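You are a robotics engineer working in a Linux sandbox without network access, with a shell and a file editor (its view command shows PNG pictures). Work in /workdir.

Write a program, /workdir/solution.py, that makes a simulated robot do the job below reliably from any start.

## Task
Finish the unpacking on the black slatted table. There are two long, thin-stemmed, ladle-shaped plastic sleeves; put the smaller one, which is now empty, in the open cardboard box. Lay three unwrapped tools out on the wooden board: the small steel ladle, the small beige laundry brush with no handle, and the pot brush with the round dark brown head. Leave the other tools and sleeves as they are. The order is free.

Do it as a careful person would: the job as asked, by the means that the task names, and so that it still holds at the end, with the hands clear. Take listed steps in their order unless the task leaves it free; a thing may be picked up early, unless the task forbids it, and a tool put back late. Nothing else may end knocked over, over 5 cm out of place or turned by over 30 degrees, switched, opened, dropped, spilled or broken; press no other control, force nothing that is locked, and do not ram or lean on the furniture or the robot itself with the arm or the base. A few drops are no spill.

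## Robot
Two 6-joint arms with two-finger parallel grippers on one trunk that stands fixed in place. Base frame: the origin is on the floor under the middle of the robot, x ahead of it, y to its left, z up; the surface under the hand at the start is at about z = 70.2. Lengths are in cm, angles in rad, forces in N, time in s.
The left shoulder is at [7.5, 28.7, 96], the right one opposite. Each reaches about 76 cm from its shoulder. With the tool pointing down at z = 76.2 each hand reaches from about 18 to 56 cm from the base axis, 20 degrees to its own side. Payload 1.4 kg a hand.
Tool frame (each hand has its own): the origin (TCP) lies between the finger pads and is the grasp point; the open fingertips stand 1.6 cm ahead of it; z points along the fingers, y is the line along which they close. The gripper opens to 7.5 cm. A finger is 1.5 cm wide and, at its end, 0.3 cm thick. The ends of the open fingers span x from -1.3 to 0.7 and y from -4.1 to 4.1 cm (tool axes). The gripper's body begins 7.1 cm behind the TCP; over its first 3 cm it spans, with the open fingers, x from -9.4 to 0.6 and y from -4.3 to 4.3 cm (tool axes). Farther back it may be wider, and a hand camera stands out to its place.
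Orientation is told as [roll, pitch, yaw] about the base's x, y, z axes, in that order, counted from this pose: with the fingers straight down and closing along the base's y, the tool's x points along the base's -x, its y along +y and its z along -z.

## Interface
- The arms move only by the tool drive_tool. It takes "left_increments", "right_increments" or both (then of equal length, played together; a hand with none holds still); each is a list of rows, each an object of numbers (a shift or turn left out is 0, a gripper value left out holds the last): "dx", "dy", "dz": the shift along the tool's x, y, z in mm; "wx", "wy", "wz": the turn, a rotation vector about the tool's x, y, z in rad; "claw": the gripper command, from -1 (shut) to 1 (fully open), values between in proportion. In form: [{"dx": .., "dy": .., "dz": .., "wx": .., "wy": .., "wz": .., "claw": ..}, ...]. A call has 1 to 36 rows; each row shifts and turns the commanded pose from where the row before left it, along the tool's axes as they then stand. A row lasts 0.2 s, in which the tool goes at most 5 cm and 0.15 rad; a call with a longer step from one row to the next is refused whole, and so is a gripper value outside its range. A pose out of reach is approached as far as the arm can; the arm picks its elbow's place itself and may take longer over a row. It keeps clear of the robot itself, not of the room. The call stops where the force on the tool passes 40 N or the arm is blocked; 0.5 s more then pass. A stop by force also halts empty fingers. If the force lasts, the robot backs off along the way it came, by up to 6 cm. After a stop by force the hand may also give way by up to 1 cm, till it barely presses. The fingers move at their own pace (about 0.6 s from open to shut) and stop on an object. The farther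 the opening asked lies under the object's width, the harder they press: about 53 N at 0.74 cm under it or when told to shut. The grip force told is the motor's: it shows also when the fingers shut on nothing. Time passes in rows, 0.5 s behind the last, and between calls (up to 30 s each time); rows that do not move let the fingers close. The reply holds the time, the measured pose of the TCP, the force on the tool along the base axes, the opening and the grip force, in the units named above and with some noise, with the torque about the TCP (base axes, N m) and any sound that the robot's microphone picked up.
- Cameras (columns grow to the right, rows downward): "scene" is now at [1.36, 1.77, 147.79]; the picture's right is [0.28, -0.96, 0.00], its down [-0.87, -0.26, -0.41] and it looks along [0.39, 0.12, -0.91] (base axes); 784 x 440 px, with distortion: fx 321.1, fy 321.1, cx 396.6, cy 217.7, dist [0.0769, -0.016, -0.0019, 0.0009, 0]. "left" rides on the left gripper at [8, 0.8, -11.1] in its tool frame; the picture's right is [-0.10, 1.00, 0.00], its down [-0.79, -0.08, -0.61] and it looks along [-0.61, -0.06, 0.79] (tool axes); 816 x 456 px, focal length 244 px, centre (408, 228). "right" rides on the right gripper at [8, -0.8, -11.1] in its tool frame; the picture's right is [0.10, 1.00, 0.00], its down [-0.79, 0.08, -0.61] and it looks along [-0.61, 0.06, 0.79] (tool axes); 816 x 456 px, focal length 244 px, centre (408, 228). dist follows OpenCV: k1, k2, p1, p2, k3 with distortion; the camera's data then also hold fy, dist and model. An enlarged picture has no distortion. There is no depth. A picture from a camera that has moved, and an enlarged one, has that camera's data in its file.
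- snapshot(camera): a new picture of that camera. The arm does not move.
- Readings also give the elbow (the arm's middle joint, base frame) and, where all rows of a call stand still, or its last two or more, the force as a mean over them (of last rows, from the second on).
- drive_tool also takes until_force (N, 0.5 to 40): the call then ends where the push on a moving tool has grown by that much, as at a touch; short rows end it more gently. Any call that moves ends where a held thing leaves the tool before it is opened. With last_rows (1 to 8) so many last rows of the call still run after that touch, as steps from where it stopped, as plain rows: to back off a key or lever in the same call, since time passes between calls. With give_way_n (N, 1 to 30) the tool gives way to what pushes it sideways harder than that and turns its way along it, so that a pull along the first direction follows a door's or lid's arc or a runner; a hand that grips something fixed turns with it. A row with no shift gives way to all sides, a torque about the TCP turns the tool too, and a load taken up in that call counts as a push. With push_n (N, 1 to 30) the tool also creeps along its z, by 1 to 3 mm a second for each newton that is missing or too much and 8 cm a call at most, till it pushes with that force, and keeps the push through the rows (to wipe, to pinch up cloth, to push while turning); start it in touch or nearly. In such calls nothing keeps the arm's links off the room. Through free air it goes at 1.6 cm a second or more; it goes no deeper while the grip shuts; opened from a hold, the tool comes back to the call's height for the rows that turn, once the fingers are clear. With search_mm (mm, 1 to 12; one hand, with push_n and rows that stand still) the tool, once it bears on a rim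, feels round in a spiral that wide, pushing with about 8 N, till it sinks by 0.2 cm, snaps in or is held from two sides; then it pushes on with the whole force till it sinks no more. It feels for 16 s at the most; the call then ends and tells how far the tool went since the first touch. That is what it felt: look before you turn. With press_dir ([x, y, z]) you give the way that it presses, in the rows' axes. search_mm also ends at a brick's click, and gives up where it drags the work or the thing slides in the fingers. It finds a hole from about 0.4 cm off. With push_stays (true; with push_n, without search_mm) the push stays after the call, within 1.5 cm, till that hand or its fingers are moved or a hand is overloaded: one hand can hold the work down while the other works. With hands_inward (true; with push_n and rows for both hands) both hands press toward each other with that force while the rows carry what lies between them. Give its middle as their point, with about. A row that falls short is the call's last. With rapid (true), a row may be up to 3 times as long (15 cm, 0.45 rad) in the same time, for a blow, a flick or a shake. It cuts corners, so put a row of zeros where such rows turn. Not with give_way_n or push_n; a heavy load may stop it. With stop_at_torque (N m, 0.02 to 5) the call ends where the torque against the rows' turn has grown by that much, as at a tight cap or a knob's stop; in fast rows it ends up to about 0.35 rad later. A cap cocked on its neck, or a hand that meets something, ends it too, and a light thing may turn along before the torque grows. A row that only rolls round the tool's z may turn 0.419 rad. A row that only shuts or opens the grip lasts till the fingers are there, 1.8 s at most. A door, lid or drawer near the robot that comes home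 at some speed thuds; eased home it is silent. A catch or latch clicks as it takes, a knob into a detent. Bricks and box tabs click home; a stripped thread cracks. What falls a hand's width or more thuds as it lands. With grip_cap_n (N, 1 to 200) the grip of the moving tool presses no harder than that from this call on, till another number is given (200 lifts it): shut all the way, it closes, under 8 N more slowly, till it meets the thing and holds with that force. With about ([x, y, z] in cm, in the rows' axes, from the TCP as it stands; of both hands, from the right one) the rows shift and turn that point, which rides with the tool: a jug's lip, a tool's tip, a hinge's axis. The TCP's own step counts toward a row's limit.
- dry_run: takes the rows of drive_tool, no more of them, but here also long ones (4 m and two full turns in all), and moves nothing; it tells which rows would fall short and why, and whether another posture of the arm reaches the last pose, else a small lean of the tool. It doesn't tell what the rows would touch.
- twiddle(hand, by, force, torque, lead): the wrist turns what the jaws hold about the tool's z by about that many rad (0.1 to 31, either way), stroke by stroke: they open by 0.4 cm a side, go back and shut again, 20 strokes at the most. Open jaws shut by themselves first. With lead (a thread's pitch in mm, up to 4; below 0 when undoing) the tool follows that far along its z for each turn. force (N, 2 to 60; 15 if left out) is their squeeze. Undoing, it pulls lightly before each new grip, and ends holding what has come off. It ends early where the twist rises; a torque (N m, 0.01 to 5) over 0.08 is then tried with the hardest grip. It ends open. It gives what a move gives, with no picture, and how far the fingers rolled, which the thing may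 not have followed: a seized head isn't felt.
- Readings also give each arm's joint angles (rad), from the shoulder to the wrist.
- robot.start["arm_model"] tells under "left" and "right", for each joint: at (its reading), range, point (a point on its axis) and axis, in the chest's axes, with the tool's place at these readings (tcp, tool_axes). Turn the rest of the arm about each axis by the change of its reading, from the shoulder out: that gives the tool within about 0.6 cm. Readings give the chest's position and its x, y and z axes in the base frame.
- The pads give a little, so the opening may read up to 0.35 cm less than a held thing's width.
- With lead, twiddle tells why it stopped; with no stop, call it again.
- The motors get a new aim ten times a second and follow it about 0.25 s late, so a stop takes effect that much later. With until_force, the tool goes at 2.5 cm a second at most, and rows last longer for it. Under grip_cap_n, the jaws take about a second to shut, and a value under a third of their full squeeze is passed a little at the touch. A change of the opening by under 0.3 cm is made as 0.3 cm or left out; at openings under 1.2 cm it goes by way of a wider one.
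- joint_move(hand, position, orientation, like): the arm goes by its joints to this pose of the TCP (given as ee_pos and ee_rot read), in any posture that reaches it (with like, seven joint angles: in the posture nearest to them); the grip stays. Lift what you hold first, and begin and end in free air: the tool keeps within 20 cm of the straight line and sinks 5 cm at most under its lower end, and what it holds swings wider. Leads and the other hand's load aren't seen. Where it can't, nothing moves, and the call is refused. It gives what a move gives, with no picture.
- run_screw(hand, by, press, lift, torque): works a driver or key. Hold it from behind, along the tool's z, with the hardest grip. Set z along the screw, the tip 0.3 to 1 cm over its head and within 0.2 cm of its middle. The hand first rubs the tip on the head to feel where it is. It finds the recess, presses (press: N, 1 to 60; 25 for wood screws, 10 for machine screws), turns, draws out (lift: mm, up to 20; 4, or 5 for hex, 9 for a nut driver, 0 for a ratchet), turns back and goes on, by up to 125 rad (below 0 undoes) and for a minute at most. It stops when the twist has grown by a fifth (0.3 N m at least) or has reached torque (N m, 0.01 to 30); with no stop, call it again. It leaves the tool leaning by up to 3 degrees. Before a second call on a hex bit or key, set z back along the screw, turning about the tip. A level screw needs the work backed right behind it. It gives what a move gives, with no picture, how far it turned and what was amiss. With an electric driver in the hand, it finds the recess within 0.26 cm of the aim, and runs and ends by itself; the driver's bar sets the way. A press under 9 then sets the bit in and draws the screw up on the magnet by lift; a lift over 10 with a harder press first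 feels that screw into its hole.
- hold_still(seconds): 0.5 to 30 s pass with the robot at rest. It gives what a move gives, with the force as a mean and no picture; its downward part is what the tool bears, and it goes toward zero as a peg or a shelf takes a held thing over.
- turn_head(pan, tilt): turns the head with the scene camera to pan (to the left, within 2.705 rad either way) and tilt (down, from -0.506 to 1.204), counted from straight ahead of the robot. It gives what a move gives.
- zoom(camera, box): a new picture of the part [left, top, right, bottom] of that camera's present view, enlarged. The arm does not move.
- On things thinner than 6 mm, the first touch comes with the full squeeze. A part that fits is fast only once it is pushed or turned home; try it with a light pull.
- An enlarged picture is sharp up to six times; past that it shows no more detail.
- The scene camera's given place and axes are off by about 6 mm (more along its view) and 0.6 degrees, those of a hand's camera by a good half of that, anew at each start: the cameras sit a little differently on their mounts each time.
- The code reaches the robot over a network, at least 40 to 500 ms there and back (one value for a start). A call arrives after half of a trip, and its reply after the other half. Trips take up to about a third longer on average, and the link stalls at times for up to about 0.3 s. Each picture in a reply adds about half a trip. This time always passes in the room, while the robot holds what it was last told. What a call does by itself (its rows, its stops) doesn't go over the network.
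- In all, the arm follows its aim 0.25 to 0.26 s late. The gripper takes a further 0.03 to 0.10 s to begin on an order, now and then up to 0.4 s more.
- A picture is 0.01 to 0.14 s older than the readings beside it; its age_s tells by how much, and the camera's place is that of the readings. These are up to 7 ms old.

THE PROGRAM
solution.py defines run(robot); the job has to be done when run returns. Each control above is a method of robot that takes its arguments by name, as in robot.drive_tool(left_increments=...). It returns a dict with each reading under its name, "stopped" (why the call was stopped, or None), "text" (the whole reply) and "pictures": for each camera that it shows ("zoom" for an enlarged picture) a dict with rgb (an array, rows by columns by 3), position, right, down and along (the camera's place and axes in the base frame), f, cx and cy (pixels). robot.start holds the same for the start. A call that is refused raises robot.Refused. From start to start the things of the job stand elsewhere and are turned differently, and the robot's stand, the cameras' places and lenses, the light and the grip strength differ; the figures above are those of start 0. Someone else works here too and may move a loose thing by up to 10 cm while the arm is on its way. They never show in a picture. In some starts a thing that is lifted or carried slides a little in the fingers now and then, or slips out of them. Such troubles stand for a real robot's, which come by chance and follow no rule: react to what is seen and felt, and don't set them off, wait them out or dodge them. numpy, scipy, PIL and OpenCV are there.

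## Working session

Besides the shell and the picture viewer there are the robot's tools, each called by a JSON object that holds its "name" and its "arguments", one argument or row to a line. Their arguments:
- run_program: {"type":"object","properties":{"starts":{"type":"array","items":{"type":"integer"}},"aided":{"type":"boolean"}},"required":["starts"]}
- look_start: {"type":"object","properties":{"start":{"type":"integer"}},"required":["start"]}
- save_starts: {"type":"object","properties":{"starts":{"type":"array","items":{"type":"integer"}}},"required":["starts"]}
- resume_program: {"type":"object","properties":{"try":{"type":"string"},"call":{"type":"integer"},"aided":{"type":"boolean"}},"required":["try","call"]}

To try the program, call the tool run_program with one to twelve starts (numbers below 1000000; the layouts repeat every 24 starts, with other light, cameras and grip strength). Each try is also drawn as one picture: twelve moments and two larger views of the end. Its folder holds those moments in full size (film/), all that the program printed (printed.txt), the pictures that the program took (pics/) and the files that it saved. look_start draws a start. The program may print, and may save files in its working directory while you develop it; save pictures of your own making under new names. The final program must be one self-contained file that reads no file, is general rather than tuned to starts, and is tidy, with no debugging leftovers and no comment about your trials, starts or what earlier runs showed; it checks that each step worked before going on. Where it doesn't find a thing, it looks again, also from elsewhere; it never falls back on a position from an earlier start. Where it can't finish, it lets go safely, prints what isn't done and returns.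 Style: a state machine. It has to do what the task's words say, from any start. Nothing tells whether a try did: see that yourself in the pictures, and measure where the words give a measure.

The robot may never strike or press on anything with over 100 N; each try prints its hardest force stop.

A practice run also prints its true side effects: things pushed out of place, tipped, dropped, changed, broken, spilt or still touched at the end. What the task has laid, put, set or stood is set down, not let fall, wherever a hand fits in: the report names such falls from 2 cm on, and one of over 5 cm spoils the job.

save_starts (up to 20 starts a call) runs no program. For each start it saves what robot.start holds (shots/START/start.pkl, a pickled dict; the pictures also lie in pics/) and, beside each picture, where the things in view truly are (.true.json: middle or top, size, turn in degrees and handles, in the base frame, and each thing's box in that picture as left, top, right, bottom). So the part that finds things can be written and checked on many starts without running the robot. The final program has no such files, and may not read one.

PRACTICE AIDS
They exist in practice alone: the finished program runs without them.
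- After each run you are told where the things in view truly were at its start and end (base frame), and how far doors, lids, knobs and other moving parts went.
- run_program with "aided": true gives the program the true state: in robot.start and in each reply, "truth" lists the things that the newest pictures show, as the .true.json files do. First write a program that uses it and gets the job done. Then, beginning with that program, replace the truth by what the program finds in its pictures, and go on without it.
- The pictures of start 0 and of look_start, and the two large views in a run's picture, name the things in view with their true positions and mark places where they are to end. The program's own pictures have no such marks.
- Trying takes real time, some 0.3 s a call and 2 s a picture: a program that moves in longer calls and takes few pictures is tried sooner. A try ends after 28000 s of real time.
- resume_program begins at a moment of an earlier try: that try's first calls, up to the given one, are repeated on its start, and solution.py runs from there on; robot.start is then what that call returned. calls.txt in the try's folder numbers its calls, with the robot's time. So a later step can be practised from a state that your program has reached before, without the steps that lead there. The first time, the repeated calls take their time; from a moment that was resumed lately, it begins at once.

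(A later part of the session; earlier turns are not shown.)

```bash
cd /workdir/dev && cat m2.py
```

```text
# ------------------------------------------------------------------ vision

OUTLINE_POINTS = 120


def project(picture, points):
    offset = np.asarray(points, float) - picture['position']
    depth = offset @ picture['along']
    depth = np.where(depth > 0.5, depth, np.nan)
    x, y = offset @ picture['right'] / depth, offset @ picture['down'] / depth
    if picture.get('dist') is not None:
        r2 = x * x + y * y
        gain = 1 + picture['dist'][0] * r2 + picture['dist'][1] * r2 * r2
        x, y = x * gain, y * gain
    pixels = [picture['cx'] + picture['f'] * x, picture['cy'] + picture.get('fy', picture['f']) * y]
    return np.nan_to_num(np.stack(pixels, -1), nan=-1e4)


def flatten(eye, points, z):
    """Where the sight lines through the points meet the level z."""
    drop = np.maximum(eye[2] - points[..., 2:], 1)
    return eye[:2] + (points[..., :2] - eye[:2]) * (eye[2] - z) / drop


def reposed(picture, pivot, rotation, shift):
    """The same picture with its camera turned about a pivot and shifted."""
    camera = {key: rotation @ picture[key] for key in ('right', 'down', 'along')}
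    return {**picture, **camera, 'position': pivot + rotation @ (picture['position'] - pivot) + shift}


def colour_cast(rgb):
    """The camera's tint, from the dark greys that fill most of any view."""
    pixels = rgb[::4, ::4].reshape(-1, 3).astype(np.float32)
    value = pixels.mean(1)
    grey = (value > 15) & (value < 60) & (np.ptp(pixels, axis=1) < 0.35 * value)
    return np.median(pixels[grey] / value[grey, None], 0) if grey.sum() > 50 else np.ones(3, np.float32)


def looks(rgb):
    """How much each pixel looks like each material, from 0 to 1."""
    red, green, blue = np.moveaxis(rgb, -1, 0)
    value = rgb.mean(-1)
    warm = (red - blue) / (red + blue + 6)
    brown = ramp(abs(2 * green - red - blue) / (red + blue + 6), 0.24, 0.14)
    plain = ramp(warm, 0.24, 0.15)
    bright = ramp(np.log(value + 8), np.log(28), np.log(170))
    return {'wood': ramp(warm, 0.08, 0.26) * brown,
            'dark': ramp(warm, 0.15, 0.33) * brown * ramp(value, 85, 55),
            'white': ramp(value, 70, 170) * plain,
            'pale': bright * plain,
            'any': bright}


def slope(image, blur):
    """The gradient as complex numbers, about 1 long at a step from 0 to 1."""
    image = cv2.GaussianBlur(image.astype(np.float32), (0, 0), blur)
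    return (cv2.Scharr(image, -1, 1, 0) + 1j * cv2.Scharr(image, -1, 0, 1)) * np.float32(blur / 12.8)


def fill_hull(image, points, value):
    cv2.fillConvexPoly(image, cv2.convexHull(np.round(points).astype(np.int32)), value)


class Map:
    """Pictures from one viewpoint, laid flat on the level z; columns run along x, rows along y."""

    FAINTEST = {'rings': 0.1, 'lines': 0.035}    # steel has no colour of its own, only edges

    def __init__(self, pictures, low, high, z, cell):
        self.low, self.z, self.cell, self.eye = np.asarray(low, float), z, cell, pictures[0]['position']
        self.size = tuple(int(n) for n in np.ceil((high - self.low) / cell))
        xs, ys = (self.low[k] + (np.arange(2 * self.size[k]) - 0.5) * cell / 2 for k in (0, 1))
        grid = np.stack(np.broadcast_arrays(xs[None], ys[:, None], z), -1)
        self.fine = np.zeros(grid.shape, np.float32)
        seen = np.zeros(grid.shape[:2], bool)
        for picture in pictures:
            pixels = project(picture, grid).astype(np.float32)
            shown = cv2.remap(picture['clear'], pixels, None, cv2.INTER_LINEAR) == 255
            self.fine[shown] = cv2.remap(picture['rgb'], pixels, None, cv2.INTER_LINEAR)[shown] / picture['cast']
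            seen |= shown
        if self.eye[2] > PLATE[2]:
            seen &= (abs(flatten(self.eye, grid, PLATE[2])) > np.add(PLATE[:2], 0.5)).any(-1)
        self.seen = cv2.erode(seen[::2, ::2].astype(np.float32), np.ones((3, 3)))
        self.rgb = self.shrink(self.fine)
        self.looks = looks(self.rgb)

    def shrink(self, image):
        return cv2.resize(image, self.size, interpolation=cv2.INTER_AREA)

    def cells(self, points):
        return (flatten(self.eye, points, self.z) - self.low) / self.cell

    def edges(self, look, blur):
        """Edge directions at even strength; doubled in angle where either side may be the brighter."""
        if look in self.looks:
            step = slope(self.looks[look], blur)
            return step * self.seen / np.hypot(abs(step), 0.12)
        step = slope(np.log(self.fine.max(-1) + 12), 0.6) ** 2
        real, imaginary, energy = (cv2.GaussianBlur(self.shrink(k), (0, 0), 0.6 * blur)
                                   for k in (step.real, step.imag, abs(step)))
        return (real + 1j * imaginary) * self.seen / (energy + self.FAINTEST[look] ** 2)

    def stencils(self, name, pose):
        """The thing's silhouette for each of its looks, and the cell in them that marks its place."""
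        outlines = [(look, self.cells(pose.outward(points))) for look, points in MODELS[name].parts]
        origin = np.round((pose.at[:2] - self.low) / self.cell)
        every = np.vstack([outline for _, outline in outlines] + [origin])
        corner = np.floor(every.min(0)) - 5
        size = tuple(int(n) for n in np.ceil(every.max(0)) + 5 - corner)
        masks = {look: np.zeros((4 * size[1], 4 * size[0]), np.float32) for look, _ in outlines}
        for look, outline in outlines:
            fill_hull(masks[look], (outline - corner) * 4 + 1.5, 1.0)
        masks = {look: cv2.resize(mask, size, interpolation=cv2.INTER_AREA) for look, mask in masks.items()}
        return masks, tuple(int(n) for n in origin - corner)

    def likeness(self, name, pose, edges, blur):
        """How well the silhouette fits with the thing shifted to each cell, from 0 to 1."""
        masks, anchor = self.stencils(name, pose)

        def overlap(image, stencil):
            return cv2.filter2D(image, -1, stencil, anchor=anchor, borderType=cv2.BORDER_CONSTANT)

        score = 1
        for look, mask in masks.items():
            if look == 'rings':
                mask = ramp(cv2.distanceTransform(np.uint8(mask > 0.3), cv2.DIST_L2, 5) * self.cell, 0, 1.3)
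            rim = slope(mask, blur)
            length = abs(rim)
            if look in self.looks:
                shown = np.maximum(overlap(self.seen, mask), 0.5 * mask.sum())
                score = score * ramp(overlap(self.looks[look] * self.seen, mask) / shown, 0, MODELS[name].fill)
            else:
                rim = rim * rim / (length + 1e-6)
            fit = overlap(edges[look].real, rim.real) + overlap(edges[look].imag, rim.imag)
            shown = np.maximum(overlap(self.seen, length), (0.45 if look == 'lines' else 0.7) * length.sum())
            score = score * np.maximum(fit, 0) / shown
        return score ** (1 / len(masks))

    def match(self, name, guess, yaws, reach, count=1, blur=1.0):
        """The best fitting poses within reach of a guess, as (score, pose)."""
        edges = {look: self.edges(look, blur) for look, _ in MODELS[name].parts}
        scores = np.array([self.likeness(name, guess._replace(yaw=yaw), edges, blur) for yaw in yaws])
        origin = np.round((guess.at[:2] - self.low) / self.cell)
        dy, dx = (np.indices(scores.shape[1:]) - origin[::-1, None, None]) * self.cell
        best = np.where(np.hypot(dx, dy) <= reach, scores.max(0), -1)
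        found = []
        for _ in range(count):
            k = np.unravel_index(best.argmax(), best.shape)
            yaw = wrap(yaws[scores[:, k[0], k[1]].argmax()])
            found.append((float(best[k]), guess._replace(x=guess.x + dx[k], y=guess.y + dy[k], yaw=yaw)))
            best[np.hypot(dx - dx[k], dy - dy[k]) < 4] = -1
        return found


def corners_of(name):
    return np.vstack([points for _, points in MODELS[name].parts])


def map_around(pictures, name, pose, margin, cell):
    points = pose.outward(corners_of(name))
    z = points[:, 2].mean()
    outline = np.vstack([flatten(pictures[0]['position'], points, z), pose.at[:2]])
    low, high = np.maximum(outline.min(0), pose.at[:2] - 35), np.minimum(outline.max(0), pose.at[:2] + 35)
    return Map(pictures, low - margin, high + margin, z, cell)


def refine(pictures, name, pose):
    """The best fit close to a pose, as (score, pose)."""
    scale = 1.5 if name in ('board', 'box') else 1
    spread = {'laundry brush': 3, 'cup': 0}.get(name, 1)
    for cell, reach, blur, turns in ((0.25, 2.5, 1, range(-12, 13, 3)), (0.1, 0.6, 1.5, range(-3, 4))):
        view = map_around(pictures, name, pose, reach + 3, cell * scale)
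        yaws = np.unique(pose.yaw + np.radians(turns) * spread)
        score, pose = view.match(name, pose, yaws, reach, blur=blur)[0]
    return score, pose


def hunt(pictures, name, guess, reach):
    """The likeliest poses, turned any way, within reach of a guess."""
    model = MODELS[name]
    view = map_around(pictures, name, guess, reach + 8, model.cell)
    yaws = np.arange(0, model.period, 0.35 if name == 'laundry brush' else 0.105)
    return [pose for _, pose in view.match(name, guess, yaws, reach, count=4)]


def white_in_box(pictures, box):
    """The area of white that shows in the box's mouth: the soft sleeve, however it has folded."""
    rim = box.outward(oblong(BOX[2], BOX[0] - 0.5, BOX[1] - 0.5))
    if pictures[0]['position'][2] < rim[0, 2] + 10:
        return 0.0
    view = Map(pictures, rim[:, :2].min(0), rim[:, :2].max(0), rim[0, 2], 0.3)
    mouth = np.zeros_like(view.seen)
    fill_hull(mouth, view.cells(rim), 1.0)
    colours = view.rgb[view.seen * mouth > 0]
    if not len(colours):
        return 0.0
    (red, _, blue), value = colours.T, colours.mean(1)
    return ((red - blue < 0.08 * (red + blue + 6)) & (value > 1.3 * np.median(value))).sum() * view.cell ** 2


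def sample(image, pixels):
    return map_coordinates(image, [pixels[..., 1], pixels[..., 0]], order=1)


def warmth(picture):
    rgb = cv2.GaussianBlur(picture['rgb'] / picture['cast'], (0, 0), 0.7)
    return (rgb[..., 0] - rgb[..., 2]) / 60


def outline_edges(picture, name, pose, search):
    """Points on a thing's outline (in its own frame), the pixels within `search` of each where it
    really ends, and the outline's normals there."""
    found = []
    for look, corners in MODELS[name].parts:
        outline = project(picture, pose.outward(corners)).astype(np.float32)
        order = cv2.convexHull(outline, returnPoints=False)[:, 0]
        order = np.r_[order, order[0]]
        along = np.r_[0, np.cumsum(np.linalg.norm(np.diff(outline[order], axis=0), axis=1))]
        even = np.linspace(0, along[-1], OUTLINE_POINTS, endpoint=False)
        points = np.column_stack([np.interp(even, along, column) for column in corners[order].T])
        pixels = project(picture, pose.outward(points))
        normals = (np.roll(pixels, -1, 0) - np.roll(pixels, 1, 0)) @ [[0, -1], [1, 0]]
        normals /= np.linalg.norm(normals, axis=1, keepdims=True) + 1e-9
        lines = pixels[:, None] + np.arange(-search, search + 0.1, 0.25)[:, None] * normals[:, None]
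        image = warmth(picture) if look == 'wood' else cv2.GaussianBlur(
            looks(cv2.blur(picture['rgb'] / picture['cast'], (3, 3)))[look], (0, 0), 0.8)
        fall = -np.gradient(sample(image, lines), axis=1)
        good = sample(picture['clear'], lines).all(1) & (fall.max(1) > 0.02)
        found.append((points[good], lines[np.arange(len(lines)), fall.argmax(1)][good], normals[good]))
    return [np.vstack(column) for column in zip(*found)]


def edge_offsets(picture, pose, edges):
    points, pixels, normals = edges
    return ((project(picture, pose.outward(points)) - pixels) * normals).sum(1)


def edge_misfits(picture, pose, edges, search):
    """How far the outline lies from the edges found, with strays counting for little."""
    off = edge_offsets(picture, pose, edges)
    return np.sign(off) * search / 12 * np.sqrt(np.log1p((4 * off / search) ** 2))


def fit_in_space(picture, name, pose):
    """Fit a thing's height and tilt as well as its place to one picture from close by; None if it won't fit."""
    expected, spread = np.array(pose), np.array([2, 2, 0.1, 0.8, 0.06])
    for search in (24, 16, 16, 10, 10, 6, 4):
        edges = outline_edges(picture, name, pose, search)
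        pose = Pose(*least_squares(lambda values: np.r_[edge_misfits(picture, Pose(*values), edges, search),
                                                        (values - expected) / spread], pose, x_scale=spread).x)
    met = abs(edge_offsets(picture, pose, outline_edges(picture, name, pose, 8))) < 3
    return pose if met.sum() > 0.45 * OUTLINE_POINTS * len(MODELS[name].parts) else None


def swing_of_pot_brush(picture, pose, place):
    """By what angle the brush has swung down about the fingers, and where along it they now hold it."""
    red, _, blue = np.moveaxis(cv2.blur(picture['rgb'] / picture['cast'], (5, 5)), -1, 0)
    coir = ((ramp((red - blue) / (red + blue + 6), 0.24, 0.36) - 0.35) * (picture['clear'] > 0))[::2, ::2]
    pivot, head = pose.outward([place, 0, 1.6]), MODELS['pot brush'].parts[1][1]

    def fit(option):
        angle, held_at = option
        mask = np.zeros(coir.shape, np.float32)
        points = pivot + (head - [held_at, 0, 1.6]) @ attitude(pose.yaw, pose.pitch - angle).T
        fill_hull(mask, project(picture, points) / 2, 1.0)
        return (mask * coir).sum()

    best = max(product(np.arange(0.6, 2.6, 0.07), np.arange(place, -8.6, -0.6)), key=fit)
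    return best if fit(best) > 300 else (0.0, place)


def midway_of_fingers(picture, frame, opening):
    """How far to the side the middle between the fingertips shows against wood; 0 if it doesn't."""
    ys = np.arange(0, opening / 2 + 1, 0.02)
    ends = []
    for side in (1, -1):
        line = frame[0] + np.column_stack([0 * ys - 0.6, side * ys, 0 * ys + 1.6]) @ frame[1].T
        profile = sample(warmth(picture), project(picture, line))
        wood = np.median(profile[ys < opening / 2 - 0.8])
        ends.append(ys[np.argmax(profile < wood / 2)] if wood > 0.2 else 0)
    return (ends[0] - ends[1]) / 2 if abs(sum(ends) - opening) < 0.8 else 0.0
```

```bash
cd /workdir/dev && cat m3.py
```

```text
# ------------------------------------------------------------------ the robot

FREE_PACE, LADEN_PACE, FINE_PACE, CREEP_PACE = 3.2, 1.5, 0.8, 0.04    # cm a row


class Interrupted(Exception):
    """A move was stopped, or a step turned out not to have worked."""


class Arm:
    """One arm: its kinematics, the offset between its readings and its real hand, and its moves.

    Joint frames (`read`, `aim`, `forward`) are in the robot's own reckoning; all others are real.
    """

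    LINKS = (26.4, 25.22, 7.39)
    STRAIGHT = 0.2403                           # the elbow's reading with the arm stretched
    TCP = np.array([4.4, 0.0, 16.65])           # from the wrist, in tool axes
    LOW = np.array([-2.45, -1.45, 0.38, -1.45, -1.4, -1.97])
    HIGH = np.array([2.45, 1.95, 2.95, 1.45, 1.4, 1.97])

    def __init__(self, robot, hand):
        self.robot, self.hand = robot, hand
        self.side = 1 if hand == 'left' else -1
        self.shoulder = np.array([6.0, 30.0 * self.side, 96.0])
        self.twist = np.zeros(3)                # how the hand is really turned, in the wrist's axes
        self.shift = np.array([0, 0, -0.35])    # and how it is really shifted
        self.mount = 0.0                        # how far sideways its camera really sits
        self.top_pace = FREE_PACE
        self.adrift = False                     # whether `aim` may differ from what the motors are told
        self.note(robot.start)
        self.aim = self.read

    def note(self, reply):
        rotation = Rotation.from_euler('xyz', reply[self.hand + '_ee_rot']).as_matrix()
        self.read = np.array(reply[self.hand + '_ee_pos'], float), rotation @ FINGERS_DOWN
        self.opening, self.squeeze = reply[self.hand + '_opening'], reply[self.hand + '_finger_force']

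    # -- kinematics

    def knuckles(self, joints):
        """The places of the shoulder, the elbow and the wrist's two joints."""
        out = level(joints[0])
        tilts = np.cumsum(joints[1:4]) - [0, self.STRAIGHT, 0]
        links = [n * (np.sin(t) * out + np.cos(t) * UP) for n, t in zip(self.LINKS, tilts)]
        return np.cumsum([self.shoulder + 2 * out] + links, axis=0)

    def forward(self, joints):
        swing, shoulder, elbow, wrist, sideways, roll = joints
        axes = (turn([0, 0, swing]) @ turn([0, shoulder + elbow + wrist, 0])
                @ turn([-sideways, 0, 0]) @ turn([0, 0, roll]))
        return self.knuckles(joints)[-1] + axes @ self.TCP, axes

    def inverse(self, frame):
        """The joints for a frame, the elbow stretched at most, and the reach that is to spare."""
        upper, fore, last = self.LINKS
        wrist = frame[0] - frame[1] @ self.TCP - self.shoulder
        swing = np.arctan2(wrist[1], wrist[0])
        axes = turn([0, 0, -swing]) @ frame[1]
        tilt = np.arctan2(axes[0, 2], axes[2, 2]) % (2 * np.pi)
        sideways = np.arcsin(np.clip(axes[1, 2], -1, 1))
        out, up = np.hypot(*wrist[:2]) - 2 - last * np.sin(tilt), wrist[2] - last * np.cos(tilt)
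        span = np.hypot(out, up)
        cosine = (span ** 2 - upper ** 2 - fore ** 2) / (2 * upper * fore)
        bend = np.arccos(np.clip(cosine, -1, np.cos(self.LOW[2] - self.STRAIGHT)))
        shoulder = np.arctan2(out, up) - np.arctan2(fore * np.sin(bend), upper + fore * np.cos(bend))
        elbow = bend + self.STRAIGHT
        roll = np.arctan2(axes[1, 0], axes[1, 1])
        return np.array([swing, shoulder, elbow, tilt - shoulder - elbow, sideways, roll]), upper + fore - span

    def nearest(self, frame):
        return np.clip(self.inverse(frame)[0], self.LOW, self.HIGH)

    def skew(self, frame, twist):
        return turn(turn([0, 0, -self.inverse(frame)[0][5]]) @ twist)

    def real(self, frame):
        return frame[0] + self.shift, frame[1] @ self.skew(frame, self.twist)

    def reckoned(self, frame):
        return frame[0] - self.shift, frame[1] @ self.skew(frame, -self.twist)

    @property
    def frame(self):
        return self.real(self.read)

    def ease(self, frame):
        """How comfortably the hand reaches a frame: 1 with room to spare, 0 at a limit."""
        joints, spare = self.inverse(self.reckoned(frame))
        leeway = np.minimum(self.HIGH - joints, joints - self.LOW)
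        leeway[2] = self.HIGH[2] - joints[2]
        return min(1.0, spare / 2.0, leeway.min() / 0.2)

    def stance(self, swing):
        """The joints with the hand held high over the table."""
        return np.array([swing, 0, 1.7, 1.1, 0, 0])

    # -- moves

    def drive(self, rows, **options):
        for k in range(0, len(rows), 36):
            reply = self.robot.drive_tool(**{self.hand + '_increments': rows[k:k + 36]}, **options)
            self.note(reply)
            short = 'out of reach' in reply['text']
            if short or reply['stopped']:
                self.aim = self.read
                self.adrift |= short
                if reply['stopped'] or 'claw' not in rows[0]:
                    raise Interrupted(reply['stopped'] or 'the arm fell short')

    def follow(self, path, pace=FREE_PACE):
        """Go through a list of joint positions at about `pace` cm a row."""
        path = np.array([self.nearest(self.aim)] + list(path))
        frames = [self.forward(joints) for joints in path]
        lengths = [max(np.linalg.norm(b[0] - a[0]), 30 * np.linalg.norm(turn_between(a[1], b[1])), 20 * step)
                   for a, b, step in zip(frames, frames[1:], abs(np.diff(path, axis=0)).max(1))]
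        along = np.cumsum([0] + lengths)
        count = int(along[-1] / min(pace, self.top_pace) * 1.2) + 1
        even = np.arange(1, count + 1) / count
        rows = []
        for s in along[-1] * (even - 0.2 * np.sin(2 * np.pi * even) / (2 * np.pi)):
            goal = self.forward([np.interp(s, along, column) for column in path.T])
            step = [*self.aim[1].T @ (goal[0] - self.aim[0]) * 10, *turn_between(self.aim[1], goal[1])]
            rows.append(dict(zip(('dx', 'dy', 'dz', 'wx', 'wy', 'wz'), map(float, step))))
            self.aim = goal
        self.drive(rows)

    def line(self, start, shift, rotation=(0, 0, 0)):
        """The joints along a straight move from a joint frame, as far as the arm reaches."""
        count = int(max(np.linalg.norm(shift), 15 * np.linalg.norm(rotation))) + 1
        return [self.nearest((start[0] + np.multiply(shift, s), turn(np.multiply(rotation, s)) @ start[1]))
                for s in np.arange(1, count + 1) / count]

    def nudge(self, shift, rotation=(0, 0, 0)):
        self.follow(self.line(self.aim, shift, rotation), FINE_PACE)

    def settle(self, goal, tries=3, within=0.15):
        """Bring the hand to a nearby frame, making up for the joints' give but never bearing down hard."""
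        wanted = self.reckoned(goal)[0]
        for _ in range(tries):
            position, axes = self.frame
            shift, rotation = goal[0] - position, axes @ turn_between(axes, goal[1])
            if max(np.linalg.norm(shift), 8 * np.linalg.norm(rotation)) < within:
                break
            deepest = max(0.5, wanted[2] - self.read[0][2] + 2.2)
            aim = np.clip(self.aim[0] + shift, wanted - [1.2, 1.2, deepest], wanted + [1.2, 1.2, 3])
            if np.linalg.norm(aim - self.aim[0]) < 0.05 < np.linalg.norm(shift) - within:
                break
            self.nudge(aim - self.aim[0], rotation)

    def relax(self):
        """Stop bearing on whatever the hand has come down on."""
        lag = self.read[0] - self.aim[0]
        if lag[2] > 1:
            self.nudge(lag * (1 - 0.8 / lag[2]))

    def open(self, width):
        self.drive([{'claw': float(np.clip(width / 3.75 - 1, -1, 1))}])

    def shut(self, force):
        self.drive([{'claw': -1.0}] * 3, grip_cap_n=force)

    def pinch(self, force):
        """Close on a film by position, since a capped grip first meets thin things with its full squeeze."""
        for width in (0.19, 0.16, 0.0):
            self.drive([{'claw': width / 3.75 - 1}] * 3, grip_cap_n=200)
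            if self.squeeze >= force:
                break

    def stand(self, swing):
        """Go to a stance by the robot's own planner, which knows its body and leaves the aim exact."""
        goal = self.forward(self.stance(swing))
        orientation = Rotation.from_matrix(goal[1] @ FINGERS_DOWN).as_euler('xyz')
        self.note(self.robot.joint_move(hand=self.hand, position=goal[0].tolist(), orientation=orientation.tolist()))
        self.aim, self.adrift = goal, False

    # -- camera

    def raw_picture(self):
        picture = camera_picture(self.robot.snapshot(camera=self.hand), self.hand)
        picture['cast'] = colour_cast(picture['rgb'])
        half = self.opening / 2
        body = [(x, y, z) for x in (0.6, -4) for y in (-5.5, 5.5) for z in (-6.6, -12)]
        fingers = [[(0.5, s * half, 1.7), (0.5, s * (half + 0.5), 1.7), (-1.4, s * (half - 0.2), 1.7),
                    (0.7, s * (half + 3.2), -6.2), (0.7, s * (half - 0.2), -7), (-6, s * (half - 0.2), -6)]
                   for s in (1, -1)]
        for piece in [body] + fingers:
            fill_hull(picture['clear'], project(picture, self.read[0] + np.array(piece) @ self.read[1].T), 0)
        return picture

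    def corrected(self, picture, read):
        position, axes = self.real(read)
        return reposed(picture, read[0], axes @ read[1].T, position - read[0] + self.mount * axes[:, 1])

    def picture(self):
        return self.corrected(self.raw_picture(), self.read)

    def blot_out(self, picture):
        """Mark where this arm stands in the way in a picture from the head."""
        position, axes = self.frame
        hand = position + np.array([[-4, 0, -9], [-0.5, 0, 0], [8, 0, -11]]) @ axes.T
        points = np.vstack([self.knuckles(self.nearest(self.read)), hand])
        cube = np.array(list(product((-1, 1), repeat=3)))
        for a, b, half in ((0, 1, 4.5), (1, 2, 4.5), (2, 3, 4.2), (3, 4, 4.5), (4, 5, 3.2), (4, 6, 1.5)):
            fill_hull(picture['clear'], project(picture, np.vstack(points[[a, b], None] + half * cube)), 0)


def camera_picture(reply, key):
    picture = dict(reply['pictures'][key])
    picture.update({k: np.array(picture[k], float) for k in ('position', 'right', 'down', 'along')})
    picture['clear'] = np.full(picture['rgb'].shape[:2], 255, np.uint8)
    return picture


class Head:
    """The scene camera and the offset of its mount."""

    TILT = 1.0

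    def __init__(self, robot):
        self.robot = robot
        self.offset = np.zeros(6)    # shift and turn, along the picture's right, down and view
        self.pan = self.wide = None

    def face(self, pan):
        self.pan = float(pan)
        self.robot.turn_head(pan=self.pan, tilt=self.TILT)

    def raw_overview(self):
        self.wide = camera_picture(self.robot.snapshot(camera='scene'), 'scene')
        self.wide['cast'] = colour_cast(self.wide['rgb'])
        return self.wide

    def raw_close_up(self, point):
        size = np.array(self.wide['rgb'].shape[1::-1])
        box = size * 0.88 * self.wide['f'] / size[0]
        corner = np.clip(project(self.wide, point) - box / 2, 0, size - box)
        reply = self.robot.zoom(camera='scene', box=[int(n) for n in (*corner, *corner + box)])
        return {**camera_picture(reply, 'zoom'), 'cast': self.wide['cast']}

    def corrected(self, picture):
        axes = np.column_stack([self.wide[k] for k in ('right', 'down', 'along')])
        return reposed(picture, picture['position'], turn(axes @ self.offset[3:]), axes @ self.offset[:3])

    def close_up(self, point):
        return self.corrected(self.raw_close_up(point))

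    def pictures(self):
        """The whole view, and the reachable part of it enlarged."""
        overview = self.corrected(self.raw_overview())
        tiles = [turn([0, 0, self.pan]) @ [x, y, TABLE] for x in (70, 36) for y in (23, -19)]
        return [overview] + [self.close_up(point) for point in tiles]


def calibrate(head, arms, poses, shots):
    """Find the offsets of the head camera and the hands that make all their pictures agree.

    `poses` holds the board and the box; each shot is (owner, name, raw picture, arm reading, pose
    as first seen in it). Returns the poses that go with the offsets.
    """
    spread = np.r_[0.35, 0.35, 0.7, [0.007] * 3, np.tile([0.3, 0.3, 0.3, 0.05, 0.05, 0.05], 2), [30.0] * 6]
    start = np.r_[np.zeros(6), np.tile([0, 0, -0.35, 0, 0, 0], 2), np.ravel([p[:3] for p in poses.values()])]

    def adopt(values):
        head.offset = values[:6]
        for arm, own in zip(arms, values[6:18].reshape(2, 6)):
            arm.shift, arm.twist = own[:3], own[3:]
        pictures = [head.corrected(picture) if owner is head else owner.corrected(picture, read)
                    for owner, _, picture, read, _ in shots]
        return pictures, {name: Pose(*place) for name, place in zip(poses, values[18:].reshape(2, 3))}

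    def misfits(values, edges):
        pictures, places = adopt(values)
        off = [edge_misfits(picture, places[shot[1]], own, search) for picture, shot, own in zip(pictures, shots, edges)]
        return np.concatenate(off + [(values - start) / spread])

    values = start
    for search in (18, 10, 5, 3):
        pictures, places = adopt(values)
        edges = [outline_edges(picture, name, first if values is start else places[name], search)
                 for picture, (_, name, _, _, first) in zip(pictures, shots)]
        values = least_squares(misfits, values, args=(edges,), x_scale=np.minimum(spread, 0.3)).x
    return adopt(values)[1]
```

```bash
cd /workdir/dev && cat m4.py
```

```text
# ------------------------------------------------------------------ what is where

class World:
    """The poses of the known things, and a map of everything else on the table."""

    ROBOT = np.array(row_of_posts((PLATE[0] - 1, -41), (PLATE[0] - 1, 41), 1, PLATE[2] + 0.5)
                     + [(0, y, 15, PLATE[2] + 0.5) for y in (-27, -14, 0, 14, 27)]
                     + [(6, y, 6.5, 125) for y in (-30, 30)] + [(0, 0, 6, 160)], float)

    def __init__(self):
        self.poses = {}
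        self.laid = set()    # the things that the robot has laid down flat
        self.fallen = set()  # the tools that have slipped from the hand and are yet to be laid down
        self.clutter = np.zeros((0, 4))
        self.table = self.bare = None

    def support(self, pose):
        """The height of what lies under a place: the board, the box's floor or the table."""
        for name, size, height in (('board', BOARD, BOARD_TOP), ('box', BOX, BOX_FLOOR)):
            if name in self.poses and (abs(self.poses[name].inward(pose.at)[:2]) < size[:2]).all():
                return height
        return TABLE

    def may_be_propped(self, name):
        return name == 'pot brush' and name not in self.laid

    def restings(self, eye, name, pose):
        """The ways a thing could lie that would be seen where this pose is."""
        if name not in GRIPS:
            return [pose]
        ways = []
        for way in [dict(z=self.support(pose), pitch=0.0)] + [PROPPED] * self.may_be_propped(name):
            x, y = flatten(eye, pose.at + 1.5 * UP, way['z'] + 1.5)
            ways.append(pose._replace(x=x, y=y, **way))
        return ways

    def best_of(self, pictures, name, guesses):
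        eye = pictures[0]['position']
        fits = [refine(pictures, name, way) for guess in guesses for way in self.restings(eye, name, guess)]
        return max(fits, key=lambda fit: fit[0])

    def find(self, pictures, name, around=None, reach=14.0, lenience=0.0):
        """Look where the thing was last, then all round; note and return its pose, or None."""
        if name == 'sleeve' and white_in_box(pictures, self.poses['box']) > 8:
            self.poses[name] = self.poses['box']._replace(z=BOX_FLOOR)
            return self.poses[name]
        sure = MODELS[name].sure - lenience
        last = self.poses.get(name)
        score, pose = self.best_of(pictures, name, [last]) if last else (0, None)
        if score < sure + 0.08:
            guess = around or last
            guesses = [guess] + [guess._replace(**PROPPED)] * (self.may_be_propped(name) and not guess.pitch)
            others = [other for guess in guesses for other in hunt(pictures, name, guess, reach)]
            score, pose = max((score, pose), self.best_of(pictures, name, others), key=lambda fit: fit[0])
        if score < sure:
            return None
        self.poses[name] = pose
        return pose

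    def has_moved(self, pictures, name):
        """Whether a thing, though partly hidden, fits clearly better elsewhere; if so, note where."""
        old = self.poses[name]
        stays, _ = map_around(pictures, name, old, 4, 0.15).match(name, old, [old.yaw], 0.9, blur=1.5)[0]
        score, new = self.best_of(pictures, name, hunt(pictures, name, old, 12)[:2])
        if score < max(stays + 0.1, 0.35) or new.distance(old) < 1.5:
            return False
        self.poses[name] = new = new._replace(yaw=old.yaw + wrap(new.yaw - old.yaw, np.pi))
        for rider, pose in self.poses.items():
            if pose.z == (BOARD_TOP if name == 'board' else BOX_FLOOR):
                x, y, _ = new.outward(old.inward(pose.at))
                self.poses[rider] = pose._replace(x=x, y=y, yaw=pose.yaw + new.yaw - old.yaw)
        return True

    def map_table(self, pictures, middle):
        """Tell the bare black table from whatever else shows besides the known things."""
        view = self.table = Map(pictures, middle.at[:2] - 60, middle.at[:2] + 60, TABLE + 0.8, 0.4)
        value = view.rgb.max(-1)
        busy = np.uint8(value > max(60, 2.3 * np.percentile(value[view.seen > 0], 20)))
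        busy = cv2.morphologyEx(busy, cv2.MORPH_OPEN, np.ones((3, 3)))
        known, hidden = np.zeros_like(busy), np.uint8(view.seen == 0)
        for name, pose in self.poses.items():
            for _, points in MODELS[name].parts:
                fill_hull(hidden if name in ('box', 'cup') else known, view.cells(pose.outward(points)), 1)
        busy[cv2.dilate(known | hidden, np.ones((5, 5))) > 0] = 0
        rows, columns = np.nonzero(busy[::2, ::2])
        places = view.low + np.column_stack([columns, rows]) * 2 * view.cell
        self.clutter = np.column_stack([places, np.tile([0.4, TABLE], (len(places), 1))])
        self.bare = cv2.distanceTransform(1 - (busy | hidden), cv2.DIST_L2, 5) * view.cell

    def obstacles(self, without, clutter_height):
        known = [posts_of(name, pose) for name, pose in self.poses.items() if name != without]
        return np.vstack([self.ROBOT, self.clutter + [0, 0, 0, clutter_height]] + known)

    def elbow_room(self, name, places):
        """For rows of x, y, yaw: how much bare table would be left all round the thing lying there."""
        posts = np.array(MODELS[name].posts)
        discs = spread_out(posts, places)
        cells = (discs - self.table.low) / self.table.cell
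        bare = self.bare.copy()
        for other, pose in self.poses.items():
            if other != name:
                cover = np.ones(bare.shape, np.uint8)
                for x, y, radius, _ in posts_of(other, pose):
                    centre = np.round(((x, y) - self.table.low) / self.table.cell).astype(int)
                    cv2.circle(cover, tuple(centre.tolist()), round(radius / self.table.cell), 0, -1)
                bare = np.minimum(bare, cv2.distanceTransform(cover, cv2.DIST_L2, 5) * self.table.cell)
        return (map_coordinates(bare, [cells[..., 1], cells[..., 0]], order=1) - posts[:, 2]).min(-1)

    def in_place(self, name):
        pose = self.poses.get(name)
        if pose is None or name in self.fallen:
            return False
        if name == 'sleeve':
            return pose.z == BOX_FLOOR
        earlier = [other for other in TOOLS[:TOOLS.index(name)] if self.in_place(other)]
        return (inset(name, pose, self.poses['board'], BOARD) > -1.2
                and all(gap(posts_of(name, pose), posts_of(o, self.poses[o])) > -1.0 for o in earlier))


def spread_out(posts, places):
    """The middles of a thing's posts for each row of x, y, yaw."""
    turned = (posts[:, 0] + 1j * posts[:, 1]) * np.exp(1j * places[..., 2:3])
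    return np.stack([places[..., :1] + turned.real, places[..., 1:2] + turned.imag], -1)


# ------------------------------------------------------------------ planning

# A hold: the arm, where along the thing it grips, its heading from the thing's axis, and its lean.
Hold = namedtuple('Hold', 'arm place heading lean')
Plan = namedtuple('Plan', 'merit name hold target drag', defaults=(False,))
LEANS = np.radians([-20, -10, 0, 10, 20, 28, 35, 41, 46, 50, 54])
FEASIBLE = 0.1
DRAG_HEIGHT, DRAG_LEAD, DRAG_OPENING = 4.1, 1.2, 3.2


def hold_frame(name, pose, hold, drag=False):
    height, lead = (DRAG_HEIGHT, DRAG_LEAD) if drag else (GRIPS[name].height, GRIPS[name].lead)
    heading = pose.yaw + hold.heading
    position = pose.outward([hold.place, 0, height]) - lead * np.sin(hold.lean) * level(heading)
    return position, tool_axes(heading, hold.lean)


def hand_pucks(frame, opening):
    """The hand as upright cylinders: rows of x, y, radius, bottom, and the clearance wanted."""
    half = opening / 2
    pair = [(0.3, half + 0.1, 1.2, 0.45, 1), (-0.9, half + 0.1, 1.2, 0.45, 1),
            (-0.5, half + 0.3, -2, 1, 1.5), (-2.2, half + 0.3, -2, 1, 1.5),
            (-1, half + 1, -5.5, 1.7, 2), (-4.5, half + 1, -5.5, 1.7, 2),
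            (-1.6, 3.2, -9, 2.3, 2.5), (-7.2, 3.2, -9, 2.3, 2.5)]
    single = [(-4.4, 0, -14, 4, 3), (-4.4, 0, -21, 4.5, 3), (-9, 0, -19, 3.5, 3),
              (3.5, 0, -11.1, 1, 3), (8, 0, -11.1, 1.8, 3)]
    balls = np.array([(x, s * y, z, r, want) for x, y, z, r, want in pair for s in (1, -1)] + single)
    centres = frame[0] + balls[:, :3] @ frame[1].T
    bottoms = centres[:, 2] - balls[:, 3]
    bottoms[:4] += 0.8    # the fingertips are meant to come close to what a thing lies on
    return np.column_stack([centres[:, :2], balls[:, 3], bottoms, balls[:, 4]])


def load_pucks(name, pose):
    posts = np.array(MODELS[name].posts, float)
    bottoms = pose.outward(posts[:, :3] * [1, 1, 0])
    return np.column_stack([bottoms[:, :2], posts[:, 2], bottoms[:, 2] - GRIPS[name].droop,
                            np.full(len(posts), 3)])


def room(pucks, posts):
    """The least clearance, as a share of what is wanted; heights are known twice as well as places."""
    near = posts[np.hypot(*(posts[:, :2] - pucks[0, :2]).T) < 26 + posts[:, 2]]
    beside = cdist(pucks[:, :2], near[:, :2]) - pucks[:, 2:3] - near[:, 2]
    clearance = np.maximum(beside, 2 * (pucks[:, 3:4] - near[:, 3])).min(1, initial=99)
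    return (np.minimum(clearance, 2 * (pucks[:, 3] - TABLE)) / pucks[:, 4]).min()


class Planner:
    """Chooses how to move one thing in the world as it now stands."""

    def __init__(self, world, arms, name):
        self.world, self.arms, self.name = world, arms, name
        self.grip = GRIPS[name]
        self.posts = world.obstacles(without=name, clutter_height=2.2)
        self.targets = self.places_in_box() if name == 'sleeve' else self.places_on_board()

    def comfort(self, arm, frame, opening):
        ease = arm.ease(frame)
        return min(ease, room(hand_pucks(frame, opening), self.posts)) if ease > 0 else ease

    def holds(self, pose):
        """The feasible ways to take the thing, as (comfort, flaw, hold), best first."""
        found, own = [], posts_of(self.name, pose)
        for arm, place, skew, flip, lean in product(self.arms, self.grip.places, self.grip.skews, (0, np.pi), LEANS):
            hold = Hold(arm, place, skew + flip, lean)
            frame = hold_frame(self.name, pose, hold)
            comfort = self.comfort(arm, frame, self.grip.opening)
            if comfort > FEASIBLE and room(hand_pucks(frame, 0)[-2:], own) > FEASIBLE:
                flaw = 0.1 * self.grip.places.index(place) + 1.5 * abs(skew) + 0.25 * abs(lean - 0.15)
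                found.append((comfort, flaw, hold))
        return sorted(found, key=lambda option: option[1] - option[0])

    def pair_up(self, pose, holds, targets):
        """The best plan from some holds and some (worth, target), or None."""
        best = None
        for (comfort, flaw, hold), (worth, target) in product(holds, targets):
            if best and comfort - flaw + worth <= best.merit:
                continue
            frame = ride(hold_frame(self.name, pose, hold), pose, target)
            least = min(comfort, self.comfort(hold.arm, frame, self.grip.release - 0.5))
            if least > FEASIBLE and (not best or least - flaw + worth > best.merit):
                best = Plan(least - flaw + worth, self.name, hold, target)
        return best

    def places_in_box(self):
        box, found = self.world.poses['box'], []
        for x, y, skew, flip in product((0, -1.5, 1.5, -2.8, 2.8), (0, -2, 2), (0, -0.25, 0.25), (0, np.pi)):
            target = Pose(*box.outward([x, y, 0])[:2], box.yaw + skew + flip, BOX_FLOOR)
            spare = inset(self.name, target, box, BOX)
            if spare > 1.2:
                found += [(0.1 * (min(spare, 3.5) - 3.5) - 0.3 * abs(pitch), target._replace(pitch=pitch))
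                          for pitch in (0, -0.2, 0.2, -0.4, 0.4)]
        return sorted(found, key=lambda option: -option[0])

    def places_on_board(self):
        """Places for this tool that leave the most room for all three, by many random climbs at once."""
        board, poses = self.world.poses['board'], self.world.poses
        rng, count = np.random.default_rng(0), 160
        places, strides = {}, {}
        for name in TOOLS:
            yaw = poses[name].yaw - board.yaw if name in poses else 0.0
            if name != self.name and self.world.in_place(name):
                places[name], strides[name] = np.tile([*board.inward(poses[name].at)[:2], yaw], (count, 1)), 0
            elif name == 'laundry brush':
                places[name], strides[name] = rng.uniform(-1, 1, (count, 3)) * [8, 4, np.pi], [1, 1, 0]
            else:
                along = [0, 0, np.round(wrap(yaw) / np.pi) * np.pi]
                places[name], strides[name] = rng.uniform(-1, 1, (count, 3)) * [2, 5, 0.3] + along, [1, 1, 0.08]
        posts = {name: np.array(MODELS[name].posts) for name in TOOLS}

        def slack(places):
            discs = {name: spread_out(posts[name], places[name]) for name in TOOLS}
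            gaps = [((BOARD[:2] - abs(discs[name])).min(-1) - posts[name][:, 2]).min(-1) + 0.3 for name in TOOLS]
            for a, b in zip(TOOLS, TOOLS[1:] + TOOLS[:1]):
                apart = np.linalg.norm(discs[a][:, :, None] - discs[b][:, None], axis=-1)
                gaps.append((apart - posts[a][:, 2:3] - posts[b][:, 2]).min((1, 2)))
            return -np.log(np.exp(-3 * np.array(gaps)).sum(0)) / 3

        value = slack(places)
        for stride in np.geomspace(1.5, 0.08, 250):
            tried = {name: places[name] + stride * rng.normal(size=(count, 3)) * strides[name] for name in TOOLS}
            new = slack(tried)
            for name in TOOLS:
                places[name][new > value] = tried[name][new > value]
            value = np.maximum(value, new)
        return [(0.7 * (value[k] - value.max()),
                 Pose(*board.outward([*places[self.name][k, :2], 0])[:2],
                      board.yaw + places[self.name][k, 2], BOARD_TOP))
                for k in np.argsort(-value)[:80] if value[k] > value.max() - 1.2]

    def direct(self, pose):
        return self.pair_up(pose, self.holds(pose)[:24], self.targets)

    def bare_spots(self, yaws, cost):
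        """Poses on bare table, cheapest first; cost takes rows of x, y, yaw."""
        places = np.array(list(product(range(10, 75, 2), range(-75, 76, 2), yaws)), float)
        spare = self.world.elbow_room(self.name, places)
        places, spare = places[spare > 1.5], spare[spare > 1.5]
        costs = cost(places) - 0.2 * np.minimum(spare, 4)
        return [(-costs[k], Pose(*places[k])) for k in np.argsort(costs)]

    def first_that_helps(self, plans):
        """Of plans that end on the table, an early one from which the thing can go straight to its place."""
        pairs = ((plan, self.direct(plan.target)) for plan in islice(filter(None, plans), 40))
        helpful = islice((pair for pair in pairs if pair[1]), 6)
        return max(helpful, key=lambda pair: pair[0].merit + pair[1].merit, default=(None,))[0]

    def relay(self, pose, holds):
        """Put the thing down where it can be taken anew, by the other hand if need be."""
        home = self.world.poses['box' if self.name == 'sleeve' else 'board']
        spots = self.bare_spots(np.arange(0, 2 * np.pi, np.pi / 12),
                                lambda p: 0.01 * np.hypot(p[:, 0] - home.x, p[:, 1] - home.y)
                                + 0.3 * abs(wrap(p[:, 2] - home.yaw, np.pi)))
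        plans = (self.pair_up(pose, holds[:6], [spot]) for spot in spots[:1500] if spot[1].distance(pose) > 3)
        return self.first_that_helps(plan for plan in plans if plan and plan.merit - spots[0][0] > -0.3)

    def drag_to(self, pose, spot):
        path = [Pose(*place) for place in np.linspace(pose[:3], spot[:3], 6)]
        spare = self.world.elbow_room(self.name, np.array(path)[:, :3])
        if spare[1:].min() < min(1.0, spare[0]):
            return None
        best = None
        for arm, slant, lean in product(self.arms, (0, -0.35, 0.35), LEANS[4:]):
            heading = np.arctan2(*(path[2].at - arm.shoulder)[1::-1]) + slant - path[2].yaw
            hold = Hold(arm, 0, heading, lean)
            if arm.ease(hold_frame(self.name, pose, hold, True)) > FEASIBLE:
                comfort = min(self.comfort(arm, hold_frame(self.name, p, hold, True), DRAG_OPENING) for p in path)
                merit = comfort - 0.2 * (abs(slant) + lean)
                if comfort > 0.4 and (not best or merit > best.merit):
                    best = Plan(merit, self.name, hold, spot, True)
        return best

    def drag(self, pose):
        """Draw the flat brush under the fingertips to where they can get round it."""
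        spots = self.bare_spots(pose.yaw + np.array([0, -0.35, 0.35, -0.7, 0.7]),
                                lambda p: 0.04 * np.hypot(p[:, 0] - pose.x, p[:, 1] - pose.y)
                                + 0.3 * abs(p[:, 2] - pose.yaw))
        handy = (spot for _, spot in spots[:1500] if spot.distance(pose) > 3 and any(
            arm.ease(moved(hold_frame(self.name, spot, Hold(arm, 0, flip, lean)), 2 * level(spot.yaw + flip))) == 1
            for arm, flip, lean in product(self.arms, (0, np.pi), LEANS[2:7:2])))
        return self.first_that_helps(self.drag_to(pose, spot) for spot in handy)

    def plan(self):
        pose = self.world.poses[self.name]
        holds = self.holds(pose)
        direct = self.pair_up(pose, holds[:24], self.targets)
        if self.name == 'laundry brush' and pose.z == TABLE and not (direct and direct.merit > 0.25):
            return self.drag(pose) or direct or self.relay(pose, holds)
        return direct or self.relay(pose, holds)


def out_from_under_plate(pucks):
    """The shortest level shift that takes the pucks clear of the plate that carries the arms."""
    depths = np.add(PLATE[:2], 3) + pucks[:, 2:3] - abs(pucks[:, :2])
    ahead, aside = depths[(depths > 0).all(1)].max(0, initial=0)
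    return np.array([ahead, 0, 0] if ahead <= aside else [0, aside * np.sign(pucks[0, 1]), 0])


def route(world, arm, goal, load=None):
    """Joints up, across and down to a frame, as low as clears everything; load is (name, pose, frame)."""
    posts = world.obstacles(without=load and load[0], clutter_height=6)
    goal, best = arm.reckoned(goal), None

    def carried(frame):
        name, pose, taken = load
        pucks = load_pucks(name, pose)
        pucks[:, [0, 1, 3]] = frame[0] + (pucks[:, [0, 1, 3]] - taken[0]) @ taken[1] @ frame[1].T
        return pucks

    def clearance(joints):
        frame = arm.real(arm.forward(joints))
        pucks = np.vstack([hand_pucks(frame, arm.opening) - [0, 0, 0, 1, 0]] + ([carried(frame)] if load else []))
        pucks[:, 4] = 4.5
        return room(pucks, posts)

    start, lead = arm.aim, []
    if load and start[0][2] < PLATE[2] and (way_out := out_from_under_plate(carried(arm.real(start)))).any():
        lifted = moved(start, UP * max(0, TABLE + 7 - start[0][2]))
        lead = arm.line(start, lifted[0] - start[0]) + arm.line(lifted, way_out)
        start = moved(lifted, way_out)
    for height in range(78, 101, 2):
        rise = arm.line(start, UP * max(0, height - start[0][2]))
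        fall = arm.line(goal, UP * max(0, height - goal[0][2]))[::-1] + [arm.nearest(goal)]
        across = list(np.linspace(rise[-1], fall[0], 25))
        least = min(map(clearance, across))
        if not best or least > best[0]:
            best = least, lead + rise + across + fall
        if least >= 1:
            break
    return best[1]
```

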